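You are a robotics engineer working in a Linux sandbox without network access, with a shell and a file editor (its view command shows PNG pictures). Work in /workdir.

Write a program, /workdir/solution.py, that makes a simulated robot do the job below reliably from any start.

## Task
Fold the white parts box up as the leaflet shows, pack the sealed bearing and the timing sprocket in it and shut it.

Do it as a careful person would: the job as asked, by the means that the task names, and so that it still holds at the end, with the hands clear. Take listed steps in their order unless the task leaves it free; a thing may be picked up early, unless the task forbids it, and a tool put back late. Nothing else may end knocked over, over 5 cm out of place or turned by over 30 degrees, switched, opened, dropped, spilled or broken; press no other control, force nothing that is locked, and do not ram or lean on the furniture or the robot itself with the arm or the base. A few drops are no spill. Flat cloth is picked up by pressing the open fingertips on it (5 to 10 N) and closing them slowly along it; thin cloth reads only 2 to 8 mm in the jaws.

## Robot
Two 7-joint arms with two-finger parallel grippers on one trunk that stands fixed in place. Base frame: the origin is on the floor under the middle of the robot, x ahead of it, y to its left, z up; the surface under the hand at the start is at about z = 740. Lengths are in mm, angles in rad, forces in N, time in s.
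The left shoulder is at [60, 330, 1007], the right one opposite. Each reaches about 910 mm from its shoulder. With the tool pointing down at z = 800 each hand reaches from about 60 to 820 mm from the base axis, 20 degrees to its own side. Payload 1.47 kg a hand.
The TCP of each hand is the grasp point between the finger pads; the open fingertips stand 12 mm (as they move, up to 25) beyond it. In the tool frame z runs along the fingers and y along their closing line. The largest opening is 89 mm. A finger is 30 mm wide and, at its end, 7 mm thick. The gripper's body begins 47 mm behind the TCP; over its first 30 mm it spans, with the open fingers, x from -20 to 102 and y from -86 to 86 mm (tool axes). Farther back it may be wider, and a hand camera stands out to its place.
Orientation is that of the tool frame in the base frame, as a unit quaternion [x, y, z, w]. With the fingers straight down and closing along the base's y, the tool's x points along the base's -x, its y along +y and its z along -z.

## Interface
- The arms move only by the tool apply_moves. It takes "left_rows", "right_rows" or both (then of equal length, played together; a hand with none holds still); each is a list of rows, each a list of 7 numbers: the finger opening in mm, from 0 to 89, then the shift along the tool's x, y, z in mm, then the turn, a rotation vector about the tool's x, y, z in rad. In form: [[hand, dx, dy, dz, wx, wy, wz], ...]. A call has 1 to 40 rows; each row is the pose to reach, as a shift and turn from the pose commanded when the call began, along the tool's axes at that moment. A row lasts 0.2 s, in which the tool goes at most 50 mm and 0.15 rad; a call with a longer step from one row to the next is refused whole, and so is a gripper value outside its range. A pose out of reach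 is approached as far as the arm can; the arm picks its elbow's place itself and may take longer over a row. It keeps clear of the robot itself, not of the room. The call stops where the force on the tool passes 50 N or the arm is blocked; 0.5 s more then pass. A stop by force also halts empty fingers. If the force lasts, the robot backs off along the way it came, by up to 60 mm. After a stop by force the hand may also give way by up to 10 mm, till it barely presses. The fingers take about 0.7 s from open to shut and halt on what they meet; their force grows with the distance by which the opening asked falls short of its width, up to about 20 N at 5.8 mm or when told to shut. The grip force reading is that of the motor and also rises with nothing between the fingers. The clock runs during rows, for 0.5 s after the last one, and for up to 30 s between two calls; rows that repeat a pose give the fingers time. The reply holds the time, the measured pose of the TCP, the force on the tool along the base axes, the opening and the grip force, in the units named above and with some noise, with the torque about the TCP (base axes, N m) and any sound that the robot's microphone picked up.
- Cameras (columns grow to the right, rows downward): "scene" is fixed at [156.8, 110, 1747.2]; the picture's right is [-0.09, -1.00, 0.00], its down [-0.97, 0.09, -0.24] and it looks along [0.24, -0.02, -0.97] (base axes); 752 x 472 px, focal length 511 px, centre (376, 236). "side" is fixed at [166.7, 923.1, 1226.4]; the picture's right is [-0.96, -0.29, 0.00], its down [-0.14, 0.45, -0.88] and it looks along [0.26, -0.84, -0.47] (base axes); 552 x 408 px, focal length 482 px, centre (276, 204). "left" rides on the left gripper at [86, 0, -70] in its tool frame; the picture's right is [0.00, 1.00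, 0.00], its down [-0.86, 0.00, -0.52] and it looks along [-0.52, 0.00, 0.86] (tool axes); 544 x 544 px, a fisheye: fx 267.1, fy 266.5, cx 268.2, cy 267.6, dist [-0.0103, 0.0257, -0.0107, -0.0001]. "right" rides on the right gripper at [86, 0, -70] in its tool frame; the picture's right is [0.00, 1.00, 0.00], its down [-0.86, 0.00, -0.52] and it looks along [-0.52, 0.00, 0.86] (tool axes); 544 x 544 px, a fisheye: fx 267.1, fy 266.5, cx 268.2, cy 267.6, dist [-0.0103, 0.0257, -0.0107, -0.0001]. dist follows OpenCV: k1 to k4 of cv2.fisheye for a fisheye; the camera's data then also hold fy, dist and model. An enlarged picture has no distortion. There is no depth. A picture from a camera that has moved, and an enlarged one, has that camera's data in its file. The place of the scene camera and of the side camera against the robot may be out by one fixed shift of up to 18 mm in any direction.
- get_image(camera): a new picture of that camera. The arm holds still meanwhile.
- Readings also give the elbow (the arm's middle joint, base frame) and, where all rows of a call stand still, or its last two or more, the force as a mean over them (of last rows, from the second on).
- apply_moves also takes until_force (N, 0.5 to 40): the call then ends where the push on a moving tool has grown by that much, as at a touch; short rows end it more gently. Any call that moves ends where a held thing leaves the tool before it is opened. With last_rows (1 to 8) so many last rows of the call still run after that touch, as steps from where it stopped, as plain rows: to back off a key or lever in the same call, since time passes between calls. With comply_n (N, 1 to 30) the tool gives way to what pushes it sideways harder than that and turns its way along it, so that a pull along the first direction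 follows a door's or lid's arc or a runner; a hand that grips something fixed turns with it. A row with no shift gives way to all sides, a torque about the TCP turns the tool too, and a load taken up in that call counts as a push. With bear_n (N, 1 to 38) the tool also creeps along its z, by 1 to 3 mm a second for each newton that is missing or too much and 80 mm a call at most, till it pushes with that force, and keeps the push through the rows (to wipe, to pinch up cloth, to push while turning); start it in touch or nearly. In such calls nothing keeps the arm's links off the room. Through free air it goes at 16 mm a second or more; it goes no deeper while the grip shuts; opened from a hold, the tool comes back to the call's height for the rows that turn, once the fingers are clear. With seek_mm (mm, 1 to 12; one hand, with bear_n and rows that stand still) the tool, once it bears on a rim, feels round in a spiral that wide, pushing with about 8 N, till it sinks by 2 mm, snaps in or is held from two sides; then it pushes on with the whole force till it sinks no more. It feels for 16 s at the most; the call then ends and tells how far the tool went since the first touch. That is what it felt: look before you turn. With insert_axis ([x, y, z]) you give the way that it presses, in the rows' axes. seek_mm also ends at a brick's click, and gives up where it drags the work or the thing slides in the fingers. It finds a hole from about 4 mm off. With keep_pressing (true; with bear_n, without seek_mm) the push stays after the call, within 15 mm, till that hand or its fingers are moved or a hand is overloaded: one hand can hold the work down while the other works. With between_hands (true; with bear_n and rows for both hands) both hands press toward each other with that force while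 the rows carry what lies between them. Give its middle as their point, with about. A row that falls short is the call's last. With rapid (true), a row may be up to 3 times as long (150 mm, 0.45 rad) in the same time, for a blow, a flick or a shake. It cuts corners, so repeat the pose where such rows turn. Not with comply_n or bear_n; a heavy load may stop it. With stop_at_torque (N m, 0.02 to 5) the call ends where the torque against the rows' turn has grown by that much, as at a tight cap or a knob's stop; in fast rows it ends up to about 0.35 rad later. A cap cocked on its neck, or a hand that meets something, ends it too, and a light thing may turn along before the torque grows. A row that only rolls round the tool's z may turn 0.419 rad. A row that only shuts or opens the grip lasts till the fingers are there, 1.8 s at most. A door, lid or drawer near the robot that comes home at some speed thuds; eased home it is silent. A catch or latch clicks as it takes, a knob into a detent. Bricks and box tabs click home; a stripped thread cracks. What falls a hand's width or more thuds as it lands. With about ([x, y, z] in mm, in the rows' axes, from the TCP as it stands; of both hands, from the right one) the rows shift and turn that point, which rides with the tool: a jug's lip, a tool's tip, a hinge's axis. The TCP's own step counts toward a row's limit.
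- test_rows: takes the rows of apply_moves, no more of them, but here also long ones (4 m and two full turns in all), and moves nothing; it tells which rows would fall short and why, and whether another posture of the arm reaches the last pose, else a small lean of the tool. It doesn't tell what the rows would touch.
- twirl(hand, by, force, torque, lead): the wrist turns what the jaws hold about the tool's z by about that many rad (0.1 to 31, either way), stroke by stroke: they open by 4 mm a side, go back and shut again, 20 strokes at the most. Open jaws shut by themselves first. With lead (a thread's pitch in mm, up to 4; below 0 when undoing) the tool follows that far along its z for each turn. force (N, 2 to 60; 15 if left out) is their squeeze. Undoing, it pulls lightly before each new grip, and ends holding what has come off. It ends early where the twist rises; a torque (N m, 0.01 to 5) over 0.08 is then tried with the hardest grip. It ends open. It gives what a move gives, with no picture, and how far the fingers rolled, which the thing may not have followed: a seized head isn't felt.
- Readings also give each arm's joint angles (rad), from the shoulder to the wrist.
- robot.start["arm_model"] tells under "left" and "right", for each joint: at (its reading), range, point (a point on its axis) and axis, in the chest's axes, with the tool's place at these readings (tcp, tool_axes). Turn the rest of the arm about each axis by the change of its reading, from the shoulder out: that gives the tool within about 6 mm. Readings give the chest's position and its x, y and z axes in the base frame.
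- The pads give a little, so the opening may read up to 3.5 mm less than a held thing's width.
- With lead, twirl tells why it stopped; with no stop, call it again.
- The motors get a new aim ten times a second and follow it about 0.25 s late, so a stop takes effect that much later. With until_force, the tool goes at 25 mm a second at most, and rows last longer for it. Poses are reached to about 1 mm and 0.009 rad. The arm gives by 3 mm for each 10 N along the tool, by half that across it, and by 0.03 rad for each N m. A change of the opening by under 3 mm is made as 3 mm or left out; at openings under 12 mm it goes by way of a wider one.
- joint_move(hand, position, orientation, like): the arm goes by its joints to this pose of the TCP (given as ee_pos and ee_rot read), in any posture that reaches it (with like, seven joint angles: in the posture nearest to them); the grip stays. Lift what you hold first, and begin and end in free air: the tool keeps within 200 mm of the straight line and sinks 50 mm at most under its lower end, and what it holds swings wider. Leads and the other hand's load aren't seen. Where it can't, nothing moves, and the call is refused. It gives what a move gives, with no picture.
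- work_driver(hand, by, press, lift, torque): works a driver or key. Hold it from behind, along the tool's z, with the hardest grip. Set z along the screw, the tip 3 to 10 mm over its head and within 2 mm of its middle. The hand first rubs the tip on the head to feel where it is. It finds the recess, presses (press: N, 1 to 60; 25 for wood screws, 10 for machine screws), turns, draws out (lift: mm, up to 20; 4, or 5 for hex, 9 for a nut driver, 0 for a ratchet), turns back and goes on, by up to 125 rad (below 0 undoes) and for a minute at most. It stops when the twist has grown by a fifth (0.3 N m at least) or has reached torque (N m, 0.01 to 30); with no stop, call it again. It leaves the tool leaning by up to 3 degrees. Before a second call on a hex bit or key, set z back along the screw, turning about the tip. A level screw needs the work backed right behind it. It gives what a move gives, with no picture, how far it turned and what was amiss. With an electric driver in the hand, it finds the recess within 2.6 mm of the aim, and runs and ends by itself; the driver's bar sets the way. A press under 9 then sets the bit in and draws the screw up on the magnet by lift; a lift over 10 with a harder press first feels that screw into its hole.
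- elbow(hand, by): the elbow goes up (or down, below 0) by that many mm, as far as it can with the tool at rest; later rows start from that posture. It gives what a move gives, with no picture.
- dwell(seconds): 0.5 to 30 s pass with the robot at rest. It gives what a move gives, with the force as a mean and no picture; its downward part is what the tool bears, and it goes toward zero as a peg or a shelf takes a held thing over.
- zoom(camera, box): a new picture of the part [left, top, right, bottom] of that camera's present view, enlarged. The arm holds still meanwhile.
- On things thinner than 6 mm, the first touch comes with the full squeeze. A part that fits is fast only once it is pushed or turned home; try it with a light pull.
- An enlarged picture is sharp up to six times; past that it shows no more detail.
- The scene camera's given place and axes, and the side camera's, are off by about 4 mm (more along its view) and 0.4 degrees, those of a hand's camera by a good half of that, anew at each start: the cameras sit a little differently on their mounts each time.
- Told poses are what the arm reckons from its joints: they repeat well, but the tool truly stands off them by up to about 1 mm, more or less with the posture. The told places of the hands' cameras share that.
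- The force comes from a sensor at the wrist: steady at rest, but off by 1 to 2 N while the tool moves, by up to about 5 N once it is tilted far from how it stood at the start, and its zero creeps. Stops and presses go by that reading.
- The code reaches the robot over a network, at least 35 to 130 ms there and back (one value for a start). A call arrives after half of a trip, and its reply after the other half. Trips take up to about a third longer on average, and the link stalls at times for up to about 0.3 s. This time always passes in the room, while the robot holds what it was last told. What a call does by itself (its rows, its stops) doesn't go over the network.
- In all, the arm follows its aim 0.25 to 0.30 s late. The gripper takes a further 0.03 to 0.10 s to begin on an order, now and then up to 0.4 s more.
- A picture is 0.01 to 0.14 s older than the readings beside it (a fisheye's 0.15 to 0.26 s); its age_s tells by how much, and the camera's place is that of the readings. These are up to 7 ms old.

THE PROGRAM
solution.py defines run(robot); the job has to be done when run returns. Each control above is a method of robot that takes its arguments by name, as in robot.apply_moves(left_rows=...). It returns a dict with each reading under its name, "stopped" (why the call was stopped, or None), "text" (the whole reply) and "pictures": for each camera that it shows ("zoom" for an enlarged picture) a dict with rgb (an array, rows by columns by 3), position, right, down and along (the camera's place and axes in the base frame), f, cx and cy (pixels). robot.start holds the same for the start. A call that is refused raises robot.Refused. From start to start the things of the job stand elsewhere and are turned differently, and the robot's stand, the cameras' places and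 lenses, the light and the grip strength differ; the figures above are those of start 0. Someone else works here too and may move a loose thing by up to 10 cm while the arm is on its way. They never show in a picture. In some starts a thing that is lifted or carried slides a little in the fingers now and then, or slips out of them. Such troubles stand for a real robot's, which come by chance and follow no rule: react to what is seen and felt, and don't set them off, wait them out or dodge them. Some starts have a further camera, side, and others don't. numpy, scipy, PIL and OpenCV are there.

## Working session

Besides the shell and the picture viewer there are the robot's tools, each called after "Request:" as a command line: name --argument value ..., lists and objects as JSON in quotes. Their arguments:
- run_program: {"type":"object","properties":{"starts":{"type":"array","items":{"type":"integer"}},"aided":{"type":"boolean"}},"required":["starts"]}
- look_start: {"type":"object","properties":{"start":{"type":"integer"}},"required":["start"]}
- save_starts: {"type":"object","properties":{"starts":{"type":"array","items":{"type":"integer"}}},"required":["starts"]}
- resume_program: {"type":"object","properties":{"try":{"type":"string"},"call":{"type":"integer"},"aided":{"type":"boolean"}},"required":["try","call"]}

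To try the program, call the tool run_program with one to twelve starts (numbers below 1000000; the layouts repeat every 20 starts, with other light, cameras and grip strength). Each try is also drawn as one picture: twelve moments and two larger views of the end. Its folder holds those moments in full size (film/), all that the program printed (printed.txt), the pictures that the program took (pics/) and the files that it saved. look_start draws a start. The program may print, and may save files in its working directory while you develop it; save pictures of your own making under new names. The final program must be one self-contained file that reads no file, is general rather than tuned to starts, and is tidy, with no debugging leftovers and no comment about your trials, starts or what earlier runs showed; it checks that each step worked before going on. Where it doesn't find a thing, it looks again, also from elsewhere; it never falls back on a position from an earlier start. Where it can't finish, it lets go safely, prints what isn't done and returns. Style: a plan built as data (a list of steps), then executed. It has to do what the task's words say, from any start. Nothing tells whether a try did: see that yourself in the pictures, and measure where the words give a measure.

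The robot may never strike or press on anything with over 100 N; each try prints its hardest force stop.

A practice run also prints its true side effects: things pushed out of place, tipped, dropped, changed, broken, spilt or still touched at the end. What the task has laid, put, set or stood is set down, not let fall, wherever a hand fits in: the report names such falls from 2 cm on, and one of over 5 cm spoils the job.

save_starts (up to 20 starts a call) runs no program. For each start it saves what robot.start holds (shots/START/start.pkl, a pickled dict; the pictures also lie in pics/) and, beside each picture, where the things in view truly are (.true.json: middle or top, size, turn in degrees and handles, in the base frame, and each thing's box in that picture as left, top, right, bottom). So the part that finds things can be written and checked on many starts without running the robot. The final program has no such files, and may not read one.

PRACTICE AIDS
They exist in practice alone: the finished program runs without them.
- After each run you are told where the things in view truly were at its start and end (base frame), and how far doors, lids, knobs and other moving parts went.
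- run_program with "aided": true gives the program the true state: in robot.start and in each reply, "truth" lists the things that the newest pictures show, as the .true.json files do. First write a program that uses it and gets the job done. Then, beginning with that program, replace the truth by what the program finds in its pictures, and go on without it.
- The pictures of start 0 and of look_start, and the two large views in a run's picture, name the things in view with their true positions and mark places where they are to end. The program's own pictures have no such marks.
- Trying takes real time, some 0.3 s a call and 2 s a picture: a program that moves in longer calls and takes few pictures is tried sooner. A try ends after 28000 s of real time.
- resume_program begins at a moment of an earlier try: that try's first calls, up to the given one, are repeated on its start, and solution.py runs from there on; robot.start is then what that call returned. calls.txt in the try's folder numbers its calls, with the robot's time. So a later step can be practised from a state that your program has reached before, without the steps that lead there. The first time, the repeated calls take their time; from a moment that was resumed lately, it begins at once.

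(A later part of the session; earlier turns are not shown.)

```bash
cd /workdir/dev; cat core.py model.py
```

```text
"""Fold the white parts box, pack the sealed bearing and the timing sprocket, and shut it."""

from contextlib import suppress
from dataclasses import dataclass, field
from functools import partial
from typing import Callable

import cv2
import numpy as np
from scipy.spatial.transform import Rotation

HANDS = ("left", "right")
UP = np.array([0.0, 0.0, 1.0])
DOWN = np.diag([-1.0, 1.0, -1.0])
TABLE_Z = 740.0
TIP = np.array([0.0, 0.0, 24.0])    # end of the shut fingers, in the tool frame
FINGER = 15.0                       # half the width of a finger
JOINT_STIFFNESS = np.array([550.0, 500.0, 550.0, 1000.0, 600.0, 500.0, 300.0])  # N m / rad


class Failed(Exception):
    """A step did not do what it should."""


class Slipped(Failed):
    """What the jaws held has left them."""


def vec(*values):
    return np.array(values, float)


def rot_z(degrees):
    return Rotation.from_euler("z", degrees, degrees=True).as_matrix()


# A pose is seven numbers: the end of the shut fingers (x, y, z), the hand's yaw (unwrapped,
# degrees), how far the wrist leans toward +x and +y (degrees), and the opening of the jaws.

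def orientation(pose):
    lean = Rotation.from_rotvec([-pose[5], pose[4], 0.0], degrees=True).as_matrix()
    return lean @ rot_z(pose[3]) @ DOWN


def tcp_of(pose):
    return pose[:3] - orientation(pose) @ TIP


def shifted(pose, by):
    return np.r_[pose[:3] + by, pose[3:]]


def changed(pose, z=None, gap=None):
    pose = pose.copy()
    if z is not None:
        pose[2] = z
    if gap is not None:
        pose[6] = gap
    return pose


def finger_rise(gap):
    """How much shorter the fingers are at this opening than when shut."""
    return 54.3 - np.sqrt(55.0 ** 2 - (gap / 2 - 9.0) ** 2)


class Arm:
    """Kinematics of one arm, from the robot's own description of it."""

    def __init__(self, start, hand):
        model = start["arm_model"][hand]
        axes, origin = np.array(start["chest axes"]).T, np.array(start["chest position"])
        self.zero = np.array(model["at"])
        self.points = np.array(model["point"]) @ axes.T + origin
        self.axes = np.array(model["axis"]) @ axes.T
        self.tcp = axes @ model["tcp"] + origin
        self.tool = Rotation.from_matrix(axes @ np.array(model["tool_axes"]).T).as_matrix()

    def forward(self, joints):
        """Fingertip, orientation and the fingertip's Jacobian at these joint angles."""
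        turn, shift, points, axes = np.eye(3), np.zeros(3), [], []
        steps = Rotation.from_rotvec(self.axes * (joints - self.zero)[:, None]).as_matrix()
        for step, point, axis in zip(steps, self.points, self.axes):
            points.append(turn @ point + shift)
            axes.append(turn @ axis)
            shift = shift + turn @ (point - step @ point)
            turn = turn @ step
        tip = turn @ (self.tcp + self.tool @ TIP) + shift
        return tip, turn @ self.tool, np.vstack([np.cross(axes, tip - points).T, np.transpose(axes)])

    def upright_posture(self, pose):
        """Joint angles for the pose with the elbow straight above the arm's line."""
        joints = vec(0.2, 0.0, 0.0, 2.0, 0.0, 1.2, np.radians(abs(pose[3])) - 2.9)
        free, scale = [0, 1, 3, 4, 5, 6], vec(1, 1, 1, 300, 300, 300)
        for _ in range(40):
            tip, turn, jacobian = self.forward(joints)
            error = np.r_[pose[:3] - tip, Rotation.from_matrix(orientation(pose) @ turn.T).as_rotvec()]
            step = np.linalg.lstsq(jacobian[:, free] * scale[:, None], error * scale, rcond=None)[0]
            joints[free] += np.clip(step, -0.3, 0.3)
        return joints


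class Rig:
    """Both arms: moves through poses and keeps track of what they were told."""

    def __init__(self, robot):
        self.robot, self.reading, self.clicks = robot, robot.start, 0
        self.arms = {hand: Arm(robot.start, hand) for hand in HANDS}
        self.zero = {hand: np.zeros(3) for hand in HANDS}
        self.aim = {hand: vec(0, 0, 0, 0, 0, 0, min(89.0, robot.start[hand + "_width"])) for hand in HANDS}
        for hand in HANDS:
            self.aim[hand] = self.pose(hand)

    def note(self, reply):
        if "left_ee_pos" in reply:
            self.reading = reply
        self.clicks += sum(line.count("click") for line in reply["text"].splitlines() if line.startswith("heard"))
        return reply

    def picture(self, hand):
        return self.note(self.robot.get_image(camera=hand))["pictures"][hand]

    def wait(self, seconds):
        if seconds:
            self.note(self.robot.dwell(seconds=seconds))

    def pose(self, hand):
        """The measured pose, with the opening that was asked for."""
        turn = Rotation.from_quat(self.reading[hand + "_ee_rot"]).as_matrix()
        back = -turn[:, 2]
        lean = back[:2] * np.degrees(np.arctan2(np.hypot(*back[:2]), back[2])) / max(np.hypot(*back[:2]), 1e-9)
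        flat = orientation(vec(0, 0, 0, 0, *lean)).T @ turn
        yaw, told = -np.degrees(np.arctan2(flat[1, 0], flat[0, 0])), self.aim[hand]
        yaw += 360 * np.round((told[3] - yaw) / 360)
        return np.r_[self.reading[hand + "_ee_pos"] + turn @ TIP, yaw, lean, told[6]]

    def width(self, hand):
        return self.reading[hand + "_width"]

    def force(self, hand):
        return np.array(self.reading[hand + "_contact_force"]) - self.zero[hand]

    def tare(self, hand):
        self.zero[hand] = np.array(self.reading[hand + "_contact_force"])

    def give(self, hand, force):
        """How far the fingertips yield to this force."""
        jacobian = self.arms[hand].forward(np.array(self.reading[hand + "_joint angles"]))[2][:3]
        return jacobian @ (jacobian.T @ force / JOINT_STIFFNESS) / 1000

    def steps(self, hand, way, speed):
        """The way cut into poses that lie one row apart."""
        poses = [self.aim[hand]]
        for goal in way:
            last = poses[-1]
            only_rolls = not np.any(np.r_[(goal - last)[:3], goal[4:6], last[4:6]])
            turn = abs(goal[3] - last[3]) / (2.5 if only_rolls else 1) + np.hypot(*(goal - last)[4:6])
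            far = max(np.linalg.norm(goal[:3] - last[:3]), np.linalg.norm(tcp_of(goal) - tcp_of(last)))
            count = max(1, int(np.ceil(max(far / (0.2 * speed), turn / 7.5) - 1e-6)))
            poses += list(np.linspace(last, goal, count + 1)[1:])
        return poses[1:]

    def rows(self, hand, poses):
        origin, axes = tcp_of(self.aim[hand]), orientation(self.aim[hand]).T
        return [[float(pose[6]), *(axes @ (tcp_of(pose) - origin)).tolist(),
                 *Rotation.from_matrix(axes @ orientation(pose)).as_rotvec().tolist()] for pose in poses]

    def move(self, ways, speed=200.0, rest=0):
        """Move each hand through its list of poses, then stand for `rest` rows."""
        steps = {hand: self.steps(hand, way, speed) for hand, way in ways.items()}
        count = max(map(len, steps.values())) + rest
        for poses in steps.values():
            poses += [poses[-1]] * (count - len(poses))
        first = 0
        while first < count:
            size = 40
            for hand, poses in steps.items():
                turned = [abs(pose[3] - self.aim[hand][3]) > 150 for pose in poses[first:first + 40]]
                size = min(size, turned.index(True) if any(turned) else 40)
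            parts = {hand: poses[first:first + size] for hand, poses in steps.items()}
            reply = self.note(self.robot.apply_moves(**{hand + "_rows": self.rows(hand, part)
                                                        for hand, part in parts.items()}))
            for hand, part in parts.items():
                self.aim[hand] = part[-1]
            self.check(reply, parts)
            first += size

    def check(self, reply, hands):
        """Give up the move if it was stopped or fell short."""
        short = [hand for hand in hands if np.linalg.norm(self.pose(hand)[:3] - self.aim[hand][:3])
                 > 5 + 1.5 * np.linalg.norm(self.force(hand))
                 or abs(self.pose(hand)[3] - self.aim[hand][3]) > 6]
        if reply["stopped"] or short:
            for hand in HANDS if reply["stopped"] else short:
                self.aim[hand] = self.pose(hand)
            why = reply["stopped"] or "out of reach"
            raise (Slipped if "left the tool" in why else Failed)(f"a move was cut short ({why})")

    def go(self, hand, *way, **options):
        self.move({hand: list(way)}, **options)

    def grip(self, hand, gap, rest=5):
        self.go(hand, changed(self.aim[hand], gap=gap), rest=rest)

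    def rise(self, hands, height):
        """Take the load off without dragging anything, then go straight up to this height over the bench."""
        self.move({hand: [shifted(self.pose(hand), UP * 4)] for hand in hands}, speed=40.0)
        self.move({hand: [changed(self.aim[hand], z=max(self.aim[hand][2], TABLE_Z + height))] for hand in hands})

    def straighten(self, hand, pose):
        """Go to a pose high in free air with the elbow upright."""
        self.note(self.robot.joint_move(
            hand=hand, position=tcp_of(pose).tolist(), like=self.arms[hand].upright_posture(pose).tolist(),
            orientation=Rotation.from_matrix(orientation(pose)).as_quat().tolist()))
        self.aim[hand] = changed(pose, gap=self.aim[hand][6])

    def bear(self, wants, speed=20.0, tries=3, within=1.5):
        """Lean on things: each hand goes to its pose and on until it feels its force."""
        aims = {hand: shifted(pose, -self.give(hand, force)) for hand, (pose, force) in wants.items()}
        for _ in range(tries):
            self.move({hand: [aim] for hand, aim in aims.items()}, speed=speed, rest=2)
            misses = {hand: force - self.force(hand) for hand, (_, force) in wants.items()}
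            worst = max(np.abs(miss).max() for miss in misses.values())
            LOG('bear', *misses.values())
            if worst < within:
                break
            aims = {hand: shifted(aims[hand], -self.give(hand, miss)) for hand, miss in misses.items()}
        return worst


class Frame:
    """The blank's own axes: origin on the table under the middle of its floor, y toward the lid."""

    def __init__(self, x, y, yaw):
        self.origin, self.yaw, self.axes = vec(x, y, TABLE_Z), yaw, rot_z(yaw)

    def point(self, local):
        return self.origin + np.asarray(local, float) @ self.axes.T

    def local(self, point):
        return (np.asarray(point)[..., :3] - self.origin) @ self.axes

    def pose(self, local, yaw, lean=(0, 0), gap=0.0):
        return np.r_[self.point(local), yaw + self.yaw, self.axes[:2, :2] @ lean, gap]



# ---------------------------------------------------------------- the blank

CARD = 3.0


def paired(name, parent, hinge, out, outline):
    """The panel on the robot's side of the box and its mirror image on the far side."""
    return {f"{where} {name}": (parent.format(where), vec(*hinge) * (side, 1), vec(*out) * (side, 1),
                                np.array(outline) * (side, 1)) for where, side in SIDES.items()}


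def centred(parent, hinge, out, half):
    """A panel on the box's middle line, from the half of its outline with x > 0."""
    return parent, vec(0, hinge), vec(0, out), np.array(half + [(-x, y) for x, y in half[::-1]])


SIDES = {"near": -1, "far": 1}
EAR = [(90.5, 88.3), (136.5, 88.3), (136.5, 128.3), (126.5, 148.3), (90.5, 148.3)]
WING = [(82, 150), (97, 157), (111, 171), (125.5, 200), (125.5, 294), (82, 311.5)]

# Panel: its parent, a point of its hinge, the way from the hinge into it, its flat outline.
PANELS = {
    "floor": centred(None, 0, 1, [(86.5, -91.5), (86.5, 91.5)]),
    **paired("side", "floor", (86.5, 0), (1, 0), [(86.5, -88.3), (138, -88.3), (138, 88.3), (86.5, 88.3)]),
    **paired("front ear", "{} side", (0, -88.3), (0, -1), [(x, -y) for x, y in EAR]),
    **paired("back ear", "{} side", (0, 88.3), (0, 1), EAR),
    "front wall": centred("floor", -91.5, -1, [(88.5, -91.5), (88.5, -142.6)]),
    "wall top": centred("front wall", -142.6, -1, [(84.5, -142.6), (84.5, -149.5)]),
    "inner wall": centred("wall top", -149.5, -1, [(84, -149.5), (81.5, -200)]),
    "back wall": centred("floor", 91.5, 1, [(87.5, 91.5), (87.5, 142.6)]),
    "lid": centred("back wall", 142.6, 1, [(83, 142.6), (83, 316)]),
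    **paired("wing", "lid", (82, 0), (1, 0), WING),
    "flap": centred("lid", 316, 1, [(78, 316), (66, 360)]),
}

NAMES = list(PANELS)


def is_fold(name, a, b):
    """Whether this edge of the panel is a crease rather than a cut."""
    lines = [(hinge, out) for other, (parent, hinge, out, _) in PANELS.items() if parent and name in (parent, other)]
    return any(abs((a - hinge) @ out) < 1.5 and abs((b - hinge) @ out) < 1.5 for hinge, out in lines)


class Slab:
    """One flat panel as a solid: its bounding planes, and points along its edges."""

    def __init__(self, name):
        outline = PANELS[name][3]
        normals, offsets, white, points, tangents = [UP, -UP], [CARD, 0.0], [True, True], [], []
        for a, b in zip(outline, np.roll(outline, -1, axis=0)):
            length = np.linalg.norm(b - a)
            tangent = np.r_[b - a, 0] / length
            normal = np.cross(tangent, UP)
            normal *= np.sign(normal[:2] @ (a - outline.mean(0)))
            normals.append(normal)
            offsets.append(normal[:2] @ a)
            white.append(is_fold(name, a, b))
            for far in np.arange(length % 6 / 2 + 3, length, 6):
                points += [np.r_[a, height] + far * tangent for height in (0, CARD)]
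                tangents += [tangent] * 2
        self.normals, self.offsets, self.white = np.array(normals), np.array(offsets), np.array(white)
        self.points, self.tangents = np.array(points), np.array(tangents)


SLABS = [Slab(name) for name in NAMES]
OWNER = np.concatenate([[index] * len(slab.points) for index, slab in enumerate(SLABS)])


class Box(Frame):
    """Where the blank lies and how far each of its panels is folded, in degrees."""

    def __init__(self, x, y, yaw, folds=None):
        super().__init__(x, y, yaw)
        self.folds = {name: 0.0 for name in NAMES[1:]} | (folds or {})

    def numbers(self):
        return vec(*self.origin[:2], self.yaw, *self.folds.values())

    @staticmethod
    def of(numbers):
        return Box(*numbers[:3], dict(zip(NAMES[1:], numbers[3:])))

    def folded(self, folds):
        return Box(*self.origin[:2], self.yaw, self.folds | folds)

    def placings(self):
        """Each panel's turn and shift from the flat drawing to the base frame."""
        placed = {NAMES[0]: (self.axes, self.origin)}
        for name, angle in self.folds.items():
            parent, hinge, out, _ = PANELS[name]
            turn, shift = placed[parent]
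            fold = cv2.Rodrigues(np.radians(angle) * vec(out[1], -out[0], 0))[0]
            pivot = vec(*hinge, CARD / 2)
            placed[name] = turn @ fold, shift + turn @ (pivot - fold @ pivot)
        return list(placed.values())

    def edges(self):
        """Points along all edges, and the edges' directions there."""
        placed = list(zip(SLABS, self.placings()))
        return (np.vstack([slab.points @ turn.T + shift for slab, (turn, shift) in placed]),
                np.vstack([slab.tangents @ turn.T for slab, (turn, _) in placed]))

    def distance(self, points):
        """About how far these points lie outside the flat blank, seen from above."""
        flat = self.local(points)[..., :2]
        return np.min([(flat @ slab.normals[2:, :2].T - slab.offsets[2:]).max(-1) for slab in SLABS], 0)

    def cast(self, eye, targets):
        """Where the rays from the eye first meet the card (1 at the target), and if it is white there."""
        depth, white = np.full(len(targets), np.inf), np.zeros(len(targets), bool)
        for slab, (turn, shift) in zip(SLABS, self.placings()):
            normals = slab.normals @ turn.T
            slope = (targets - eye) @ normals.T + 1e-12
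            cross = (slab.offsets - normals @ (eye - shift)) / slope
            entries = np.where(slope < 0, cross, -np.inf)
            entry = entries.max(1)
            hit = (entry < np.where(slope > 0, cross, np.inf).min(1)) & (entry < depth)
            depth[hit], white[hit] = entry[hit], slab.white[entries[hit].argmax(1)]
        return depth, white
```

```bash
cd /workdir/dev; cat eyes.py
```

```text
# ---------------------------------------------------------------- pictures

PARTS = {"bearing": 18.0, "sprocket": 10.0}    # the height at which each part's marks are looked for
WOOD_BLUE = 0.64    # blue over red of the bench, with the card taken as white
GRIPPER_ROW = 283   # the shut fingers show in a wedge below this row of a hand's picture


class Camera:
    """What is learned about a hand's camera: its mount's shift and turn, and how white looks in it."""

    def __init__(self):
        self.mount, self.tint = np.zeros(6), None


class View:
    """A picture from a hand's fisheye camera."""

    def __init__(self, picture, camera):
        self.picture, self.camera, self.mount = picture, camera, camera.mount
        self.axes = np.array([picture[name] for name in ("right", "down", "along")])
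        rgb = cv2.GaussianBlur(np.asarray(picture["rgb"], np.float32), (0, 0), 0.6)
        pixels = rgb[:GRIPPER_ROW].reshape(-1, 3)
        white = pixels[pixels[:, 2] >= np.percentile(pixels[:, 2], 96)].mean(0)
        if camera.tint is None:
            camera.tint = white / white[0]
        self.colours = rgb / (camera.tint * white[0])
        self.whiteness = (self.colours[..., 2] - WOOD_BLUE * self.colours[..., 0]) / (1 - WOOD_BLUE)

    def eye(self):
        return self.picture["position"] + self.mount[:3] @ self.axes

    def project(self, points):
        picture = self.picture
        ray = (points - self.eye()) @ (cv2.Rodrigues(np.radians(self.mount[3:]))[0] @ self.axes).T
        off = np.maximum(np.hypot(ray[..., 0], ray[..., 1]), 1e-9)
        angle = np.arctan2(off, ray[..., 2])
        bent = angle * np.polyval([*picture["dist"][::-1], 1], angle ** 2)
        return ray[..., :2] * (bent / off)[..., None] * (picture["f"], picture["fy"]) + (picture["cx"], picture["cy"])

    def shows(self, pixels):
        u, v = pixels[..., 0], pixels[..., 1]
        middle = np.hypot(u - self.picture["cx"], v - self.picture["cy"])
        lowest = GRIPPER_ROW + np.clip(1.3 * (abs(u - self.picture["cx"]) - 25), 0, 110)
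        return (u > 3) & (u < self.colours.shape[1] - 4) & (v > 3) & (v < lowest) & (middle < 295)

    @staticmethod
    def read(image, pixels):
        return cv2.remap(image, pixels.astype(np.float32), None, cv2.INTER_LINEAR, borderMode=cv2.BORDER_REPLICATE)

    def outline(self, box):
        """The edge points at which white card should end here: their numbers, pixels and outward normals."""
        points, tangents = box.edges()
        pixels, eye = self.project(points), self.eye()
        index = np.flatnonzero(self.shows(pixels))
        points, pixels = points[index], pixels[index]
        aside = np.cross(points - eye, tangents[index])
        aside /= np.linalg.norm(aside, axis=1)[:, None]
        depth, white = (np.reshape(each, (3, -1)) for each in
                        box.cast(eye, np.vstack([points, points - 1.2 * aside, points + 1.2 * aside])))
        keep = (depth[0] > 0.997) & (white[1] != white[2])
        along = self.project(points + tangents[index]) - pixels
        normals = along[:, ::-1] * (1, -1) / np.linalg.norm(along, axis=1)[:, None]
        normals *= (np.sign(np.sum(normals * (self.project(points + aside) - pixels), 1)) * (2 * white[1] - 1))[:, None]
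        return index[keep], pixels[keep], normals[keep]

    def drops(self, pixels, normals, offsets):
        """How much the whiteness falls across each edge point, at these offsets along its normal."""
        if not len(pixels):
            return np.zeros((0, len(offsets)))
        places = pixels[:, None] + normals[:, None] * offsets[:, None]
        ahead, beside = 1.1 * normals[:, None], normals[:, None, ::-1] * (1, -1)
        inside, outside = (np.mean([self.read(self.whiteness, places + side * ahead + step * beside)
                                    for step in (-1.3, 0, 1.3)], 0) for side in (-1, 1))
        return (inside - outside) / (np.maximum(np.maximum(inside, outside), 0) + 0.25)

    def match(self, box, span):
        """Pair the outline with the nearest strong edges of the picture, `span` pixels off at most."""
        index, pixels, normals = self.outline(box)
        offsets = np.arange(-span, span + 0.1, 0.25)
        drops = self.drops(pixels, normals, offsets)
        best = (drops * (1 - 0.4 * (offsets / span) ** 2)).argmax(1)
        keep = drops[np.arange(len(best)), best] > 0.18
        return index[keep], (pixels + normals * offsets[best][:, None])[keep], normals[keep]


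def refine(views, box, spans, loose=(), calibrate=False):
    """Fit the box's place and folds (mainly the loose ones), or else its place and the cameras' mounts."""
    mounts = list({view.camera: view.mount for view in views}.values()) if calibrate else []
    free = 3 if calibrate else len(NAMES) + 2
    guess = np.r_[box.numbers()[:free], np.zeros(6 * len(mounts))]
    slack = np.r_[[100.0] * 3, [6.0 if name in loose else 0.6 for name in NAMES[1:free - 2]],
                  np.tile([2.0] * 3 + [0.3] * 3, len(mounts))]
    numbers = np.concatenate([box.numbers()[:free], *mounts])

    def placed(numbers):
        for mount, values in zip(mounts, numbers[free:].reshape(-1, 6)):
            mount[:] = values
        return Box.of(np.r_[numbers[:free], box.numbers()[free:]])

    def misses(numbers):
        points = placed(numbers).edges()[0]
        return np.concatenate([np.sum((view.project(points[index]) - pixels) * normals, 1)
                               for view, (index, pixels, normals) in zip(views, matches)])

    for span in spans:
        matches = [view.match(placed(numbers), span) for view in views]
        miss = misses(numbers)
        jacobian = np.column_stack([misses(numbers + step) - miss for step in np.eye(len(numbers)) / 100]) * 100
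        step = np.zeros(len(numbers))
        for width in (span, span / 2, span / 4, span / 4):
            weighted = jacobian.T / (1 + ((miss + jacobian @ step) / width) ** 2)
            step = np.linalg.solve(weighted @ jacobian + np.diag(slack ** -2),
                                   (guess - numbers) / slack ** 2 - weighted @ miss)
        numbers = numbers + step
        numbers[3:free] = np.maximum(numbers[3:free], [-35.0 * ("ear" in name) for name in NAMES[1:free - 2]])
    return placed(numbers)


def evidence(views, box, span=0.8):
    """For every edge point that should show: its panel, and how many pixels off it does show (inf if not)."""
    owners, misses, offsets = [], [], np.arange(-span, span + 0.1, 0.8)
    for view in views:
        index, pixels, normals = view.outline(box)
        owners.append(OWNER[index])
        misses.append(np.where(view.drops(pixels, normals, offsets) > 0.18, abs(offsets), np.inf).min(1))
    return np.concatenate(owners), np.concatenate(misses)


def agreement(views, box):
    """The share of the box's outline that the pictures bear out."""
    misses = evidence(views, box)[1]
    return np.isfinite(misses).sum() / max(len(misses), 100)


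def bench_grid(middle, half, step, z):
    x, y = (np.arange(-size, size + 1, step) + centre for centre, size in zip(middle, half))
    return np.stack(np.meshgrid(x, y, [z], indexing="ij"), -1)[:, :, 0]


def from_above(view, grid):
    """The picture's colours on a level grid, and where it shows that grid."""
    pixels = view.project(grid)
    return view.read(view.colours, pixels), view.shows(pixels)


def is_card(colours):
    return (colours[..., 2] > 0.82 * colours[..., 0]) & (colours[..., 2] > 0.45)


def is_wood(colours):
    return (abs(colours[..., 2] / (colours[..., 0] + 0.01) - WOOD_BLUE) < 0.09) & (colours[..., 0] > 0.22)


def search(views, box, reach, turn):
    """Find the box within `reach` mm and `turn` degrees by the shape of its white area."""
    step, half = 4, 400
    middle = box.origin[:2]
    near, wide = (bench_grid(middle, (size, size), step, TABLE_Z + CARD) for size in (half, half + reach))
    turns, scores = np.arange(-turn, turn + 1, 3), 0
    for view in views:
        colours, shown = from_above(view, wide)
        seen = (np.where(is_card(colours), 1, -1) * shown).astype(np.float32)
        shape = np.isfinite(box.cast(view.eye(), near.reshape(-1, 3))[0]).reshape(near.shape[:2]).astype(np.float32)
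        shape = 2 * shape - cv2.dilate(shape, np.ones((11, 11)))
        pivot = (half / step, half / step)
        scores += np.array([cv2.matchTemplate(seen, cv2.warpAffine(
            shape, cv2.getRotationMatrix2D(pivot, float(angle), 1), shape.shape), cv2.TM_CCORR) for angle in turns])
    best, row, column = np.unravel_index(scores.argmax(), scores.shape)
    return Box(*(middle - reach + step * vec(row, column)), box.yaw + turns[best], box.folds)


def judge(views, place):
    """A measure of how well a box at about this place explains the pictures, by its edges and its area."""
    grid = bench_grid(place.point((0, 80, 0))[:2], (200, 340), 6, TABLE_Z)
    cells = []
    for view in views:
        colours, shown = from_above(view, grid)
        worth = (1.0 * is_card(colours) - is_wood(colours)) * shown
        cells.append((view.eye(), grid[worth != 0], worth[worth != 0]))

    def merit(box):
        edges = np.sum(np.maximum(1 - evidence(views, box, 2.4)[1] / 4, -0.5))
        return edges + sum(worth @ np.isfinite(box.cast(eye, points)[0]) for eye, points, worth in cells)
    return merit


def track(views, box, before, after):
    """The box as the pictures show it, or None. Some folds may be anywhere from `before` to `after`."""
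    def fitted(boxes, loose):
        return [refine(views, box, (10, 6, 4, 2.5, 2, 2), loose) for box in boxes]
    ends = [box.folded(after), box] if after else [box]
    places = fitted(ends, ())
    if max(agreement(views, place) for place in places) < 0.7:
        places += fitted([search(views, end, 140, 30) for end in ends], ())
    place = max(places, key=lambda place: np.isfinite(evidence(views, place)[1]).sum())
    merit = judge(views, place)
    way = [place.folded({name: before[name] + share * (after[name] - before[name]) for name in after})
           for share in np.linspace(0, 1, 16 * bool(after))]
    found = max(fitted([place.folded(end.folds) for end in ends] + sorted(way, key=merit)[-2:], after), key=merit)
    return found if agreement(views, found) > 0.7 else None


def ring(inner, outer, step):
    """A kernel that takes the mean between two radii."""
    reach = np.arange(-40, 40 + step / 2, step)
    radius = np.hypot(*np.meshgrid(reach, reach))
    kernel = ((radius >= inner) & (radius <= outer)).astype(np.float32)
    return kernel / kernel.sum()


def likeness(view, name, grid, step):
    """How much each point of the grid looks like the middle of the part, and how well it is seen."""
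    colours, shown = from_above(view, grid)
    red, green, blue = np.moveaxis(colours, -1, 0)

    def mean(image, inner, outer):
        return cv2.filter2D(image.astype(np.float32), -1, ring(inner, outer, step))
    seal = (red - 1.84 * green + 0.84 * blue) * 5    # the bearing's red seal; nil for wood and for grey
    score = (mean(seal, 13, 20) - np.maximum(mean(seal, 0, 8), mean(seal, 26, 32))) / (mean(red, 31, 39) + 0.05)
    if name == "sprocket":
        dark = np.clip((blue / (red + 0.01) - 0.7) / 0.2, 0, 1) * np.clip((0.6 - red) / 0.15, 0, 1)
        score = mean(dark, 0, 23) - 1.5 * mean(dark, 31, 39) - np.clip(score, 0, 1)
    return score, (mean(shown, 0, 30) > 0.97) / np.linalg.norm(grid - view.eye(), axis=-1) ** 4


def find_part(views, name, middle, half, bench=None):
    """The part's middle, if it lies within `half` of `middle` (and on the bench), or else None."""
    step = 2
    grid = bench_grid(middle, np.add(half, 40), step, TABLE_Z + PARTS[name] + 1)
    scores, weights = np.moveaxis([likeness(view, name, grid, step) for view in views], 1, 0)
    score = np.sum(scores * weights, 0) / (np.sum(weights, 0) + 1e-30) * np.all(abs(grid[..., :2] - middle) <= half, -1)
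    if bench:
        score *= bench.read(bench.inside, grid) > 5
    best = np.unravel_index(score.argmax(), score.shape)
    SCORES[name] = score[best], (score * (np.linalg.norm(grid - grid[best], axis=-1) > 45)).max()
    if score[best] < 0.5:
        return None
    return grid[(score > 0.85 * score[best]) & (np.linalg.norm(grid - grid[best], axis=-1) < 15)].mean(0)[:2]


class Bench:
    """A map of the bench: how far each point lies inside its rim, and from what stands on it."""

    STEP = 4

    def __init__(self, views, box):
        self.grid = bench_grid((500, 0), (440, 720), self.STEP, TABLE_Z)
        wood, seen = np.zeros((2, *self.grid.shape[:2]), bool)
        for view in views:
            colours, shown = from_above(view, self.grid)
            wood |= shown & is_wood(cv2.blur(colours, (2, 2)))
            seen |= shown
        wood = cv2.morphologyEx(wood.astype(np.uint8), cv2.MORPH_OPEN, np.ones((5, 5)))
        _, labels, stats, _ = cv2.connectedComponentsWithStats(wood)
        wood = (stats[:, cv2.CC_STAT_AREA] > 1500)[labels] & (wood > 0)
        top = cv2.fillConvexPoly(np.zeros(wood.shape, np.uint8), cv2.convexHull(cv2.findNonZero(np.uint8(wood))), 1)
        other = top & np.uint8(seen & ~wood & (box.distance(self.grid) > 14))
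        _, labels, stats, _ = cv2.connectedComponentsWithStats(cv2.morphologyEx(other, cv2.MORPH_OPEN, np.ones((9, 9))))
        taken = np.uint8((stats[:, cv2.CC_STAT_AREA] > 700)[labels] & (labels > 0))
        self.inside = self.distance(top) - self.distance(1 - top)
        self.room = self.distance(1 - taken)

    def distance(self, mask):
        return cv2.distanceTransform(mask, cv2.DIST_L2, 5) * self.STEP

    def read(self, layer, points):
        cells = np.rint((points[..., :2] - self.grid[0, 0, :2]) / self.STEP).astype(int)
        return layer[tuple(np.moveaxis(np.clip(cells, 0, np.array(layer.shape) - 1), -1, 0))]
```

```bash
cd /workdir/dev; cat ops.py; cat dbg.py
```

```text
# ---------------------------------------------------------------- touching the card

MOST_GIVE = 32.0    # an arm that is kept much farther than this from its aim counts as blocked


def lowest_corner(pose):
    """How far the lowest corner of the shut fingers lies under the middle of their end."""
    return np.abs(orientation(pose)[2, :2]) @ [FINGER, 4.6]


def hover(pose, height=10.0):
    return shifted(pose, UP * (height + lowest_corner(pose)))


def press_down(rig, spots, force=26.0):
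    """From just above its spot, each hand presses straight down on the card."""
    rig.move({hand: [hover(spot, -2.5)] for hand, spot in spots.items()}, speed=25.0, rest=2)
    force = min(force, *(MOST_GIVE / np.linalg.norm(rig.give(hand, UP)) for hand in spots))
    wants = {hand: (changed(hover(spot, 0), z=rig.pose(hand)[2]), UP * force) for hand, spot in spots.items()}
    if rig.bear(wants, speed=30.0, within=0.12 * force + 1) > 0.4 * force + 1:
        raise Failed("the card is not where the hand presses")


class Crease:
    """A hinge line on the bench, and a shut hand that works on its panel with its narrow side."""

    def __init__(self, rig, box, hand, yaw, at, out, length):
        self.rig, self.box, self.hand, self.yaw = rig, box, hand, yaw
        self.at, self.out, self.length = vec(*at, 0), vec(*out, 0), length

    def pose(self, away, z, force=(0, 0)):
        """The finger's leading edge so far from the hinge and so high, when it bears `force`."""
        pose = self.box.pose(self.at + self.out * (away + FINGER) + UP * z, self.yaw)
        return shifted(pose, -self.rig.give(self.hand, self.push(*force)))

    def ready(self):
        return self.pose(self.length + 6, 8)

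    def push(self, outward, upward):
        return self.box.axes @ self.out * outward + UP * upward

    def where(self):
        offset = self.box.local(self.rig.pose(self.hand)) - self.at
        return offset @ self.out - FINGER, offset[2]

    def felt(self):
        force = self.rig.force(self.hand) @ self.box.axes
        return force @ self.out, force[2]

    def touch(self):
        """Feel for the card's edge just above the bench, and tell where it is."""
        self.rig.go(self.hand, self.pose(self.length + 7, 1.3), speed=25.0, rest=2)
        if self.felt()[1] > 2.0 and self.where()[1] > 2.3:
            raise Failed("the finger stands on the card instead of beside it")
        for away in self.length - np.arange(1.5, 12, 2):
            self.rig.go(self.hand, self.pose(away, 1.3), speed=15.0, rest=2)
            if self.felt()[0] > 1.3:
                return self.where()[0]
        raise Failed("the card's edge is not where it was seen")

    def bite(self, edge, force):
        """With the fingertips down on the bench, push against the card's edge, and tell where it is."""
        self.rig.go(self.hand, self.pose(edge + 1.5, self.where()[1]), self.pose(edge + 1.5, -0.8),
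                    self.pose(edge - 2.5, -0.8), speed=10.0, rest=2)
        LOG('seat', np.array(self.where()), np.array(self.felt()))
        self.rig.bear({self.hand: (self.pose(*self.where()), self.push(force, 2.0))}, speed=8.0, within=1.2)
        LOG('bite', np.array(self.where()), np.array(self.felt()))
        return self.where()[0]

    def prise(self, force, upto=46, sag=0.0):
        """Lift the panel's edge off the bench by friction, far enough for the crease to set."""
        rig, hand, length = self.rig, self.hand, self.length

        def arc(degrees):
            angle, reach = np.radians(degrees), length - sag * min(1, degrees / 20) ** 2 - 4 * (degrees / upto) ** 2
            return shifted(start, self.push(reach * np.cos(angle) - length, reach * np.sin(angle) + min(2, degrees / 2)))
        for more in (1.0, 1.15, 1.3):
            edge = self.touch()
            LOG('touch', np.array(self.where()), np.array(self.felt()))
            edge = self.bite(edge, 0.75 * force * more)
            rig.go(hand, shifted(rig.aim[hand], UP * 5), speed=3.0)
            rig.go(hand, self.pose(edge + 2.5, 4), speed=10.0)
            edge = self.bite(edge + 0.5, force * more)
            start = rig.aim[hand]
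            angles = np.r_[np.degrees(np.arange(1, 11) / length), np.linspace(630 / length, upto, 20)]
            rig.go(hand, *map(arc, angles), speed=30.0, rest=2)
            LOG('prise', edge - length, np.array(self.where()), np.array(self.felt()))
            if self.felt()[0] > 2.0:
                self.at += self.out * (edge + 1 - length)
                return
            rig.go(hand, self.pose(length + 6, self.where()[1]), self.ready(), speed=50.0)
        raise Failed("the card's edge slid off the finger")

    def fold_over(self, degrees, hold, aside=(0, 0, 0), force=4.5):
        """Get behind the raised panel, push it over, keep it there for a while and ease it back."""
        rig, hand, length = self.rig, self.hand, self.length

        def arc(degrees):
            cos, sin = np.cos(np.radians(degrees)), np.sin(np.radians(degrees))
            bear = force * sin, -force * cos * (degrees > 90)
            if degrees <= 90:
                return self.pose(length * cos + 1.5 * sin, max(3.5, 1.5 + length * sin - 13), bear)
            return self.pose((length - 13) * cos + 1.5 * sin, 1.5 + (length - 13) * sin - 1.5 * cos, bear)
        rig.go(hand, self.pose(length + 3, self.where()[1]), self.pose(length + 3, 3.5), speed=50.0)
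        self.at += aside
        rig.go(hand, *map(arc, np.linspace(20, degrees, 24)), speed=50.0, rest=2)
        LOG('over', degrees, np.array(self.where()), np.array(self.felt()))
        rig.wait(hold)
        rig.go(hand, *map(arc, np.linspace(degrees, 0.45 * degrees - 10, 9)), speed=80.0)


def forward(degrees):
    """The direction of a front panel that is folded this far in all, in the box's axes."""
    return vec(0, -np.cos(np.radians(degrees)), np.sin(np.radians(degrees)))


def backward(degrees):
    """The same for a back panel."""
    return forward(180 - degrees)


def on_inner_wall(wall, roll, reach):
    """A point of the inner wall's outer face; `roll` is the sum of the two folds at the wall's top."""
    return (vec(0, -91.5, 1.5) + 51.1 * forward(wall) + 6.9 * forward(wall + 0.58 * roll)
            + reach * forward(wall + roll) - 1.5 * forward(wall + roll + 90))


def on_back(reach, *folds):
    """A point of the outer face of the back wall, the lid or the flap, given the folds up to it."""
    angles = np.cumsum(folds)
    hinge = sum((length * backward(angle) for length, angle in zip((51.1, 173.4), angles[:-1])), vec(0, 91.5, 1.5))
    return hinge + reach * backward(angles[-1]) + 1.5 * backward(angles[-1] - 90)


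def from_behind(box, point, lean=50):
    """The left hand, leaning back, with the leading edge of its fingertips at this point."""
    return box.pose(point + 4.6 * backward(-lean), 180, (0, lean))


def from_front(box, point, lean=45):
    """The right hand, leaning to the front, with the leading edge of its fingertips at this point."""
    return box.pose(point - 4.6 * backward(lean), -180, (0, -lean))


import pickle,zlib
np.set_printoptions(precision=1, suppress=True, linewidth=220)
SCORES={}; TRUTH={}; FRESH=set(); REC=[]; STATE={}; CUR={'step':'','job':None}
TN={'near side':'left side','far side':'right side','near front ear':'left front ear','far front ear':'right front ear','near back ear':'left back ear','far back ear':'right back ear','front wall':'front wall','wall top':'wall top','inner wall':'inner wall','back wall':'back wall','lid':'lid','near wing':'left lid wing','far wing':'right lid wing','flap':'lid flap'}
SHORT=dict(zip(TN,'S- S+ Ef- Ef+ Eb- Eb+ F T I B L W- W+ P'.split()))
PN={'bearing':'sealed bearing','sprocket':'timing sprocket'}
OUT=[]
def say(*a,loud=False):
    t=' '.join(f'{x:.1f}' if isinstance(x,float) else str(x) for x in a)
    with open('log.txt','a') as f: f.write(t+'\n')
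    if loud: print(t[:200])
def LOG(tag,*a):
    if tag=='STEP':
        CUR['step']=a[0]; say(f"== {a[0]} t={CUR['job'].rig.reading['clock']:.0f} call={CUR['calls']}"); snapshot()
    elif tag=='TROUBLE': say('TROUBLE',CUR['step'],':',*a,loud=True)
    else: say('  ',tag,*a)
def snapshot():
    j=CUR['job']
    STATE[CUR['step']]=(CUR['calls'],zlib.compress(pickle.dumps(dict(aim=j.rig.aim,zero=j.rig.zero,clicks=j.rig.clicks,cams={h:(c.mount,c.tint) for h,c in j.cameras.items()},box=j.box and j.box.numbers(),spot=j.spot and j.spot.numbers(),parts=j.parts,tabs=j.tabs_home,packed=j.packed,bench=j.bench and (j.bench.inside.clip(-100,100).astype(np.int8),j.bench.room.clip(0,120).astype(np.int8))))))
    pickle.dump(STATE,open('state.pkl','wb'))
_note=Rig.note; _check=Rig.check; _jinit=Job.__init__; _views=Job.views; _track=track; _confirm=Job.confirm; _survey=survey; _cal=calibrate; _look=Job.look
CUR['calls']=0
def note(s,r):
    CUR['calls']+=1
    for l in r.get('text','').split('\n'):
        if l and not l.startswith(('clock','left_','right_','chest','left joints','right joints','taken')) and 'as was asked' not in l and 'f, cx and cy' not in l: say('  MSG',l[:200])
    tr=r.get('truth')
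    if tr and r.get('pictures'):
        if isinstance(tr,dict): tr=tr['things']
        for t in tr:
            n=t['name'].replace('white parts box','').strip() or 'box'
            TRUTH[n]=t; FRESH.add(n)
    return _note(s,r)
def check(s,r,hands):
    try: _check(s,r,hands)
    except Failed:
        b=CUR['job'].box
        for h in hands: say('  FAIL',h,b.local(s.pose(h)) if b else '',s.pose(h),s.force(h),np.array(s.reading[h+'_joint angles']))
        raise
def jinit(s,robot):
    _jinit(s,robot); CUR['job']=s
    if 'RESUME' in globals():
        import base64
        step,(calls,d)=pickle.loads(base64.b64decode(RESUME)); d=pickle.loads(zlib.decompress(d)); CUR['calls']=calls
        s.rig.aim,s.rig.zero,s.rig.clicks,s.parts=d['aim'],d['zero'],d['clicks'],d['parts']
        for h,(m,t) in d['cams'].items(): s.cameras[h].mount[:]=m; s.cameras[h].tint=t
        s.box=Box.of(d['box']); s.spot=Box.of(d['spot'])
        k=[p.what for p in PLAN].index(step); del PLAN[:k]; s.bench=Bench.__new__(Bench); s.bench.grid=bench_grid((500,0),(440,720),4,TABLE_Z); s.bench.inside,s.bench.room=(x.astype(float) for x in d['bench']); s.packed=d['packed']; s.tabs_home=d.get('tabs',False)
    if 'UNTIL' in globals(): del PLAN[[p.what for p in PLAN].index(UNTIL)+1:]
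def true_box(old):
    T=TRUTH
    if 'box' not in FRESH: return None
    yaw=T['box']['yaw']
    n=[(k,p) for k,p in {'front wall':(0,-91.5),'back wall':(0,91.5),'left side':(-86.5,0),'right side':(86.5,0)}.items() if k in FRESH]
    ax=[np.degrees(np.arctan2(T[k]['axis'][1],T[k]['axis'][0])) for k,_ in n]
    ax=[(a-yaw+45)%90-45+yaw for a in ax]; yaw=np.mean(ax+[yaw])
    o=np.mean([np.array(T[k]['pivot'][:2])-rot_z(yaw)[:2,:2]@p for k,p in n]+[T['box']['centre'][:2]],0)
    return Box(*o,yaw,{k:T[v]['now'] if v in FRESH else old.folds[k] for k,v in TN.items()})
def angles(b,fresh=True):
    return ' '.join(f"{SHORT[k]}{'=' if TN[k] in FRESH or not fresh else '?'}{b.folds[k]:.0f}" for k in TN if abs(b.folds[k])>.6)
def views(s,hands=HANDS):
    FRESH.clear(); v=_views(s,hands); t=s.box and true_box(s.box)
    REC.append(dict(step=CUR['step'],t=s.rig.reading['clock'],hands=list(hands),pics=[dict(x.picture,rgb=cv2.imencode('.png',np.asarray(x.picture['rgb']))[1]) for x in v],mounts=[x.mount.copy() for x in v],tints=[x.camera.tint for x in v],
        box=s.box and s.box.numbers(),true=t and t.numbers(),fresh=[k for k in TN if TN[k] in FRESH],parts={k:TRUTH[n]['centre'] for k,n in PN.items() if n in FRESH},kind=''))
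    with open('looks.pkl','ab') as f:
        if len(REC)>1: pickle.dump(REC[-2],f)
    return v
def track(views,box,before,expected):
    REC[-1].update(kind='look',expected=expected,before=before)
    b=_track(views,box,before,expected); t=true_box(box.folded(expected))
    if t:
        say('   true',t.numbers()[:3],angles(t),*[f"{k[0]}{t.local(TRUTH[n]['centre'])}" for k,n in PN.items() if n in FRESH],'tilt',TRUTH['box']['tilt'])
        if USE_TRUTH: return t
    if b:
        say('   seen',b.numbers()[:3],angles(b,False),f'agree {agreement(views,b):.2f}')
        if t:
            e=(b.numbers()-t.numbers()); bad={SHORT[k]:round(x) for k,x in zip(NAMES[1:],e[3:]) if abs(x)>4 and TN[k] in FRESH}
            if bad or abs(e[:3]).max()>2: say('   VISION ERR',e[:3],bad)
    else: say('   LOST')
    with open('last.pkl','wb') as f: pickle.dump(REC[-1],f)
    return b
def confirm(s,hands):
    v=s.views(hands); REC[-1]['kind']='confirm'; a=agreement(v,s.box); t=true_box(s.box)
    moved=t and np.linalg.norm(t.origin-s.box.origin)
    say('   confirm',f'{a:.2f}','moved',moved)
    if (moved or 0)>8 if USE_TRUTH else a<(0.3 if s.attempt else 0.52): raise Failed('the box has been moved')
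def after(f):
    def g(job):
        f(job); t=true_box(job.box); say('   got',job.box.numbers()[:3],'true',t and t.numbers()[:3],'spot',job.spot.origin[0],job.parts,*[c.mount for c in job.cameras.values()])
        if USE_TRUTH and t: job.box=t
    return g
for p in PLAN:
    if p.act in (survey,calibrate): p.act=after(p.act)
def PEEK(job,tag):
    rig,b=job.rig,job.box; t=None
    if PEEKS and (PEEKS is True or any(k in CUR['step'] for k in PEEKS)):
        FRESH.clear(); rig.note(rig.robot.get_image(camera='side' if 'side' in rig.robot.start.get('pictures',{}) else 'scene')); t=true_box(b)
    say('  ',tag,'|',*[f"{h[0].upper()} {b.local(rig.pose(h))} F{rig.force(h)@b.axes} w{rig.width(h):.0f}" for h in HANDS],'|',*((angles(t),b.local(t.origin)[:2],TRUTH['box']['tilt']) if t else ()))
def look(s,*a):
    _look(s,*a); say('   parts',*[f"{k[0]}{s.box.local(np.r_[p,0])[:2]}" for k,p in s.parts.items()],sorted(s.packed))
Job.look=look; Rig.note=note; Rig.check=check; Job.__init__=jinit; Job.views=views; Job.confirm=confirm
_run=run
def run(robot):
    try: _run(robot)
    finally:
        with open('looks.pkl','ab') as f:
            if REC: pickle.dump(REC[-1],f)
        say('END t=',CUR['job'].rig.reading['clock'])
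```

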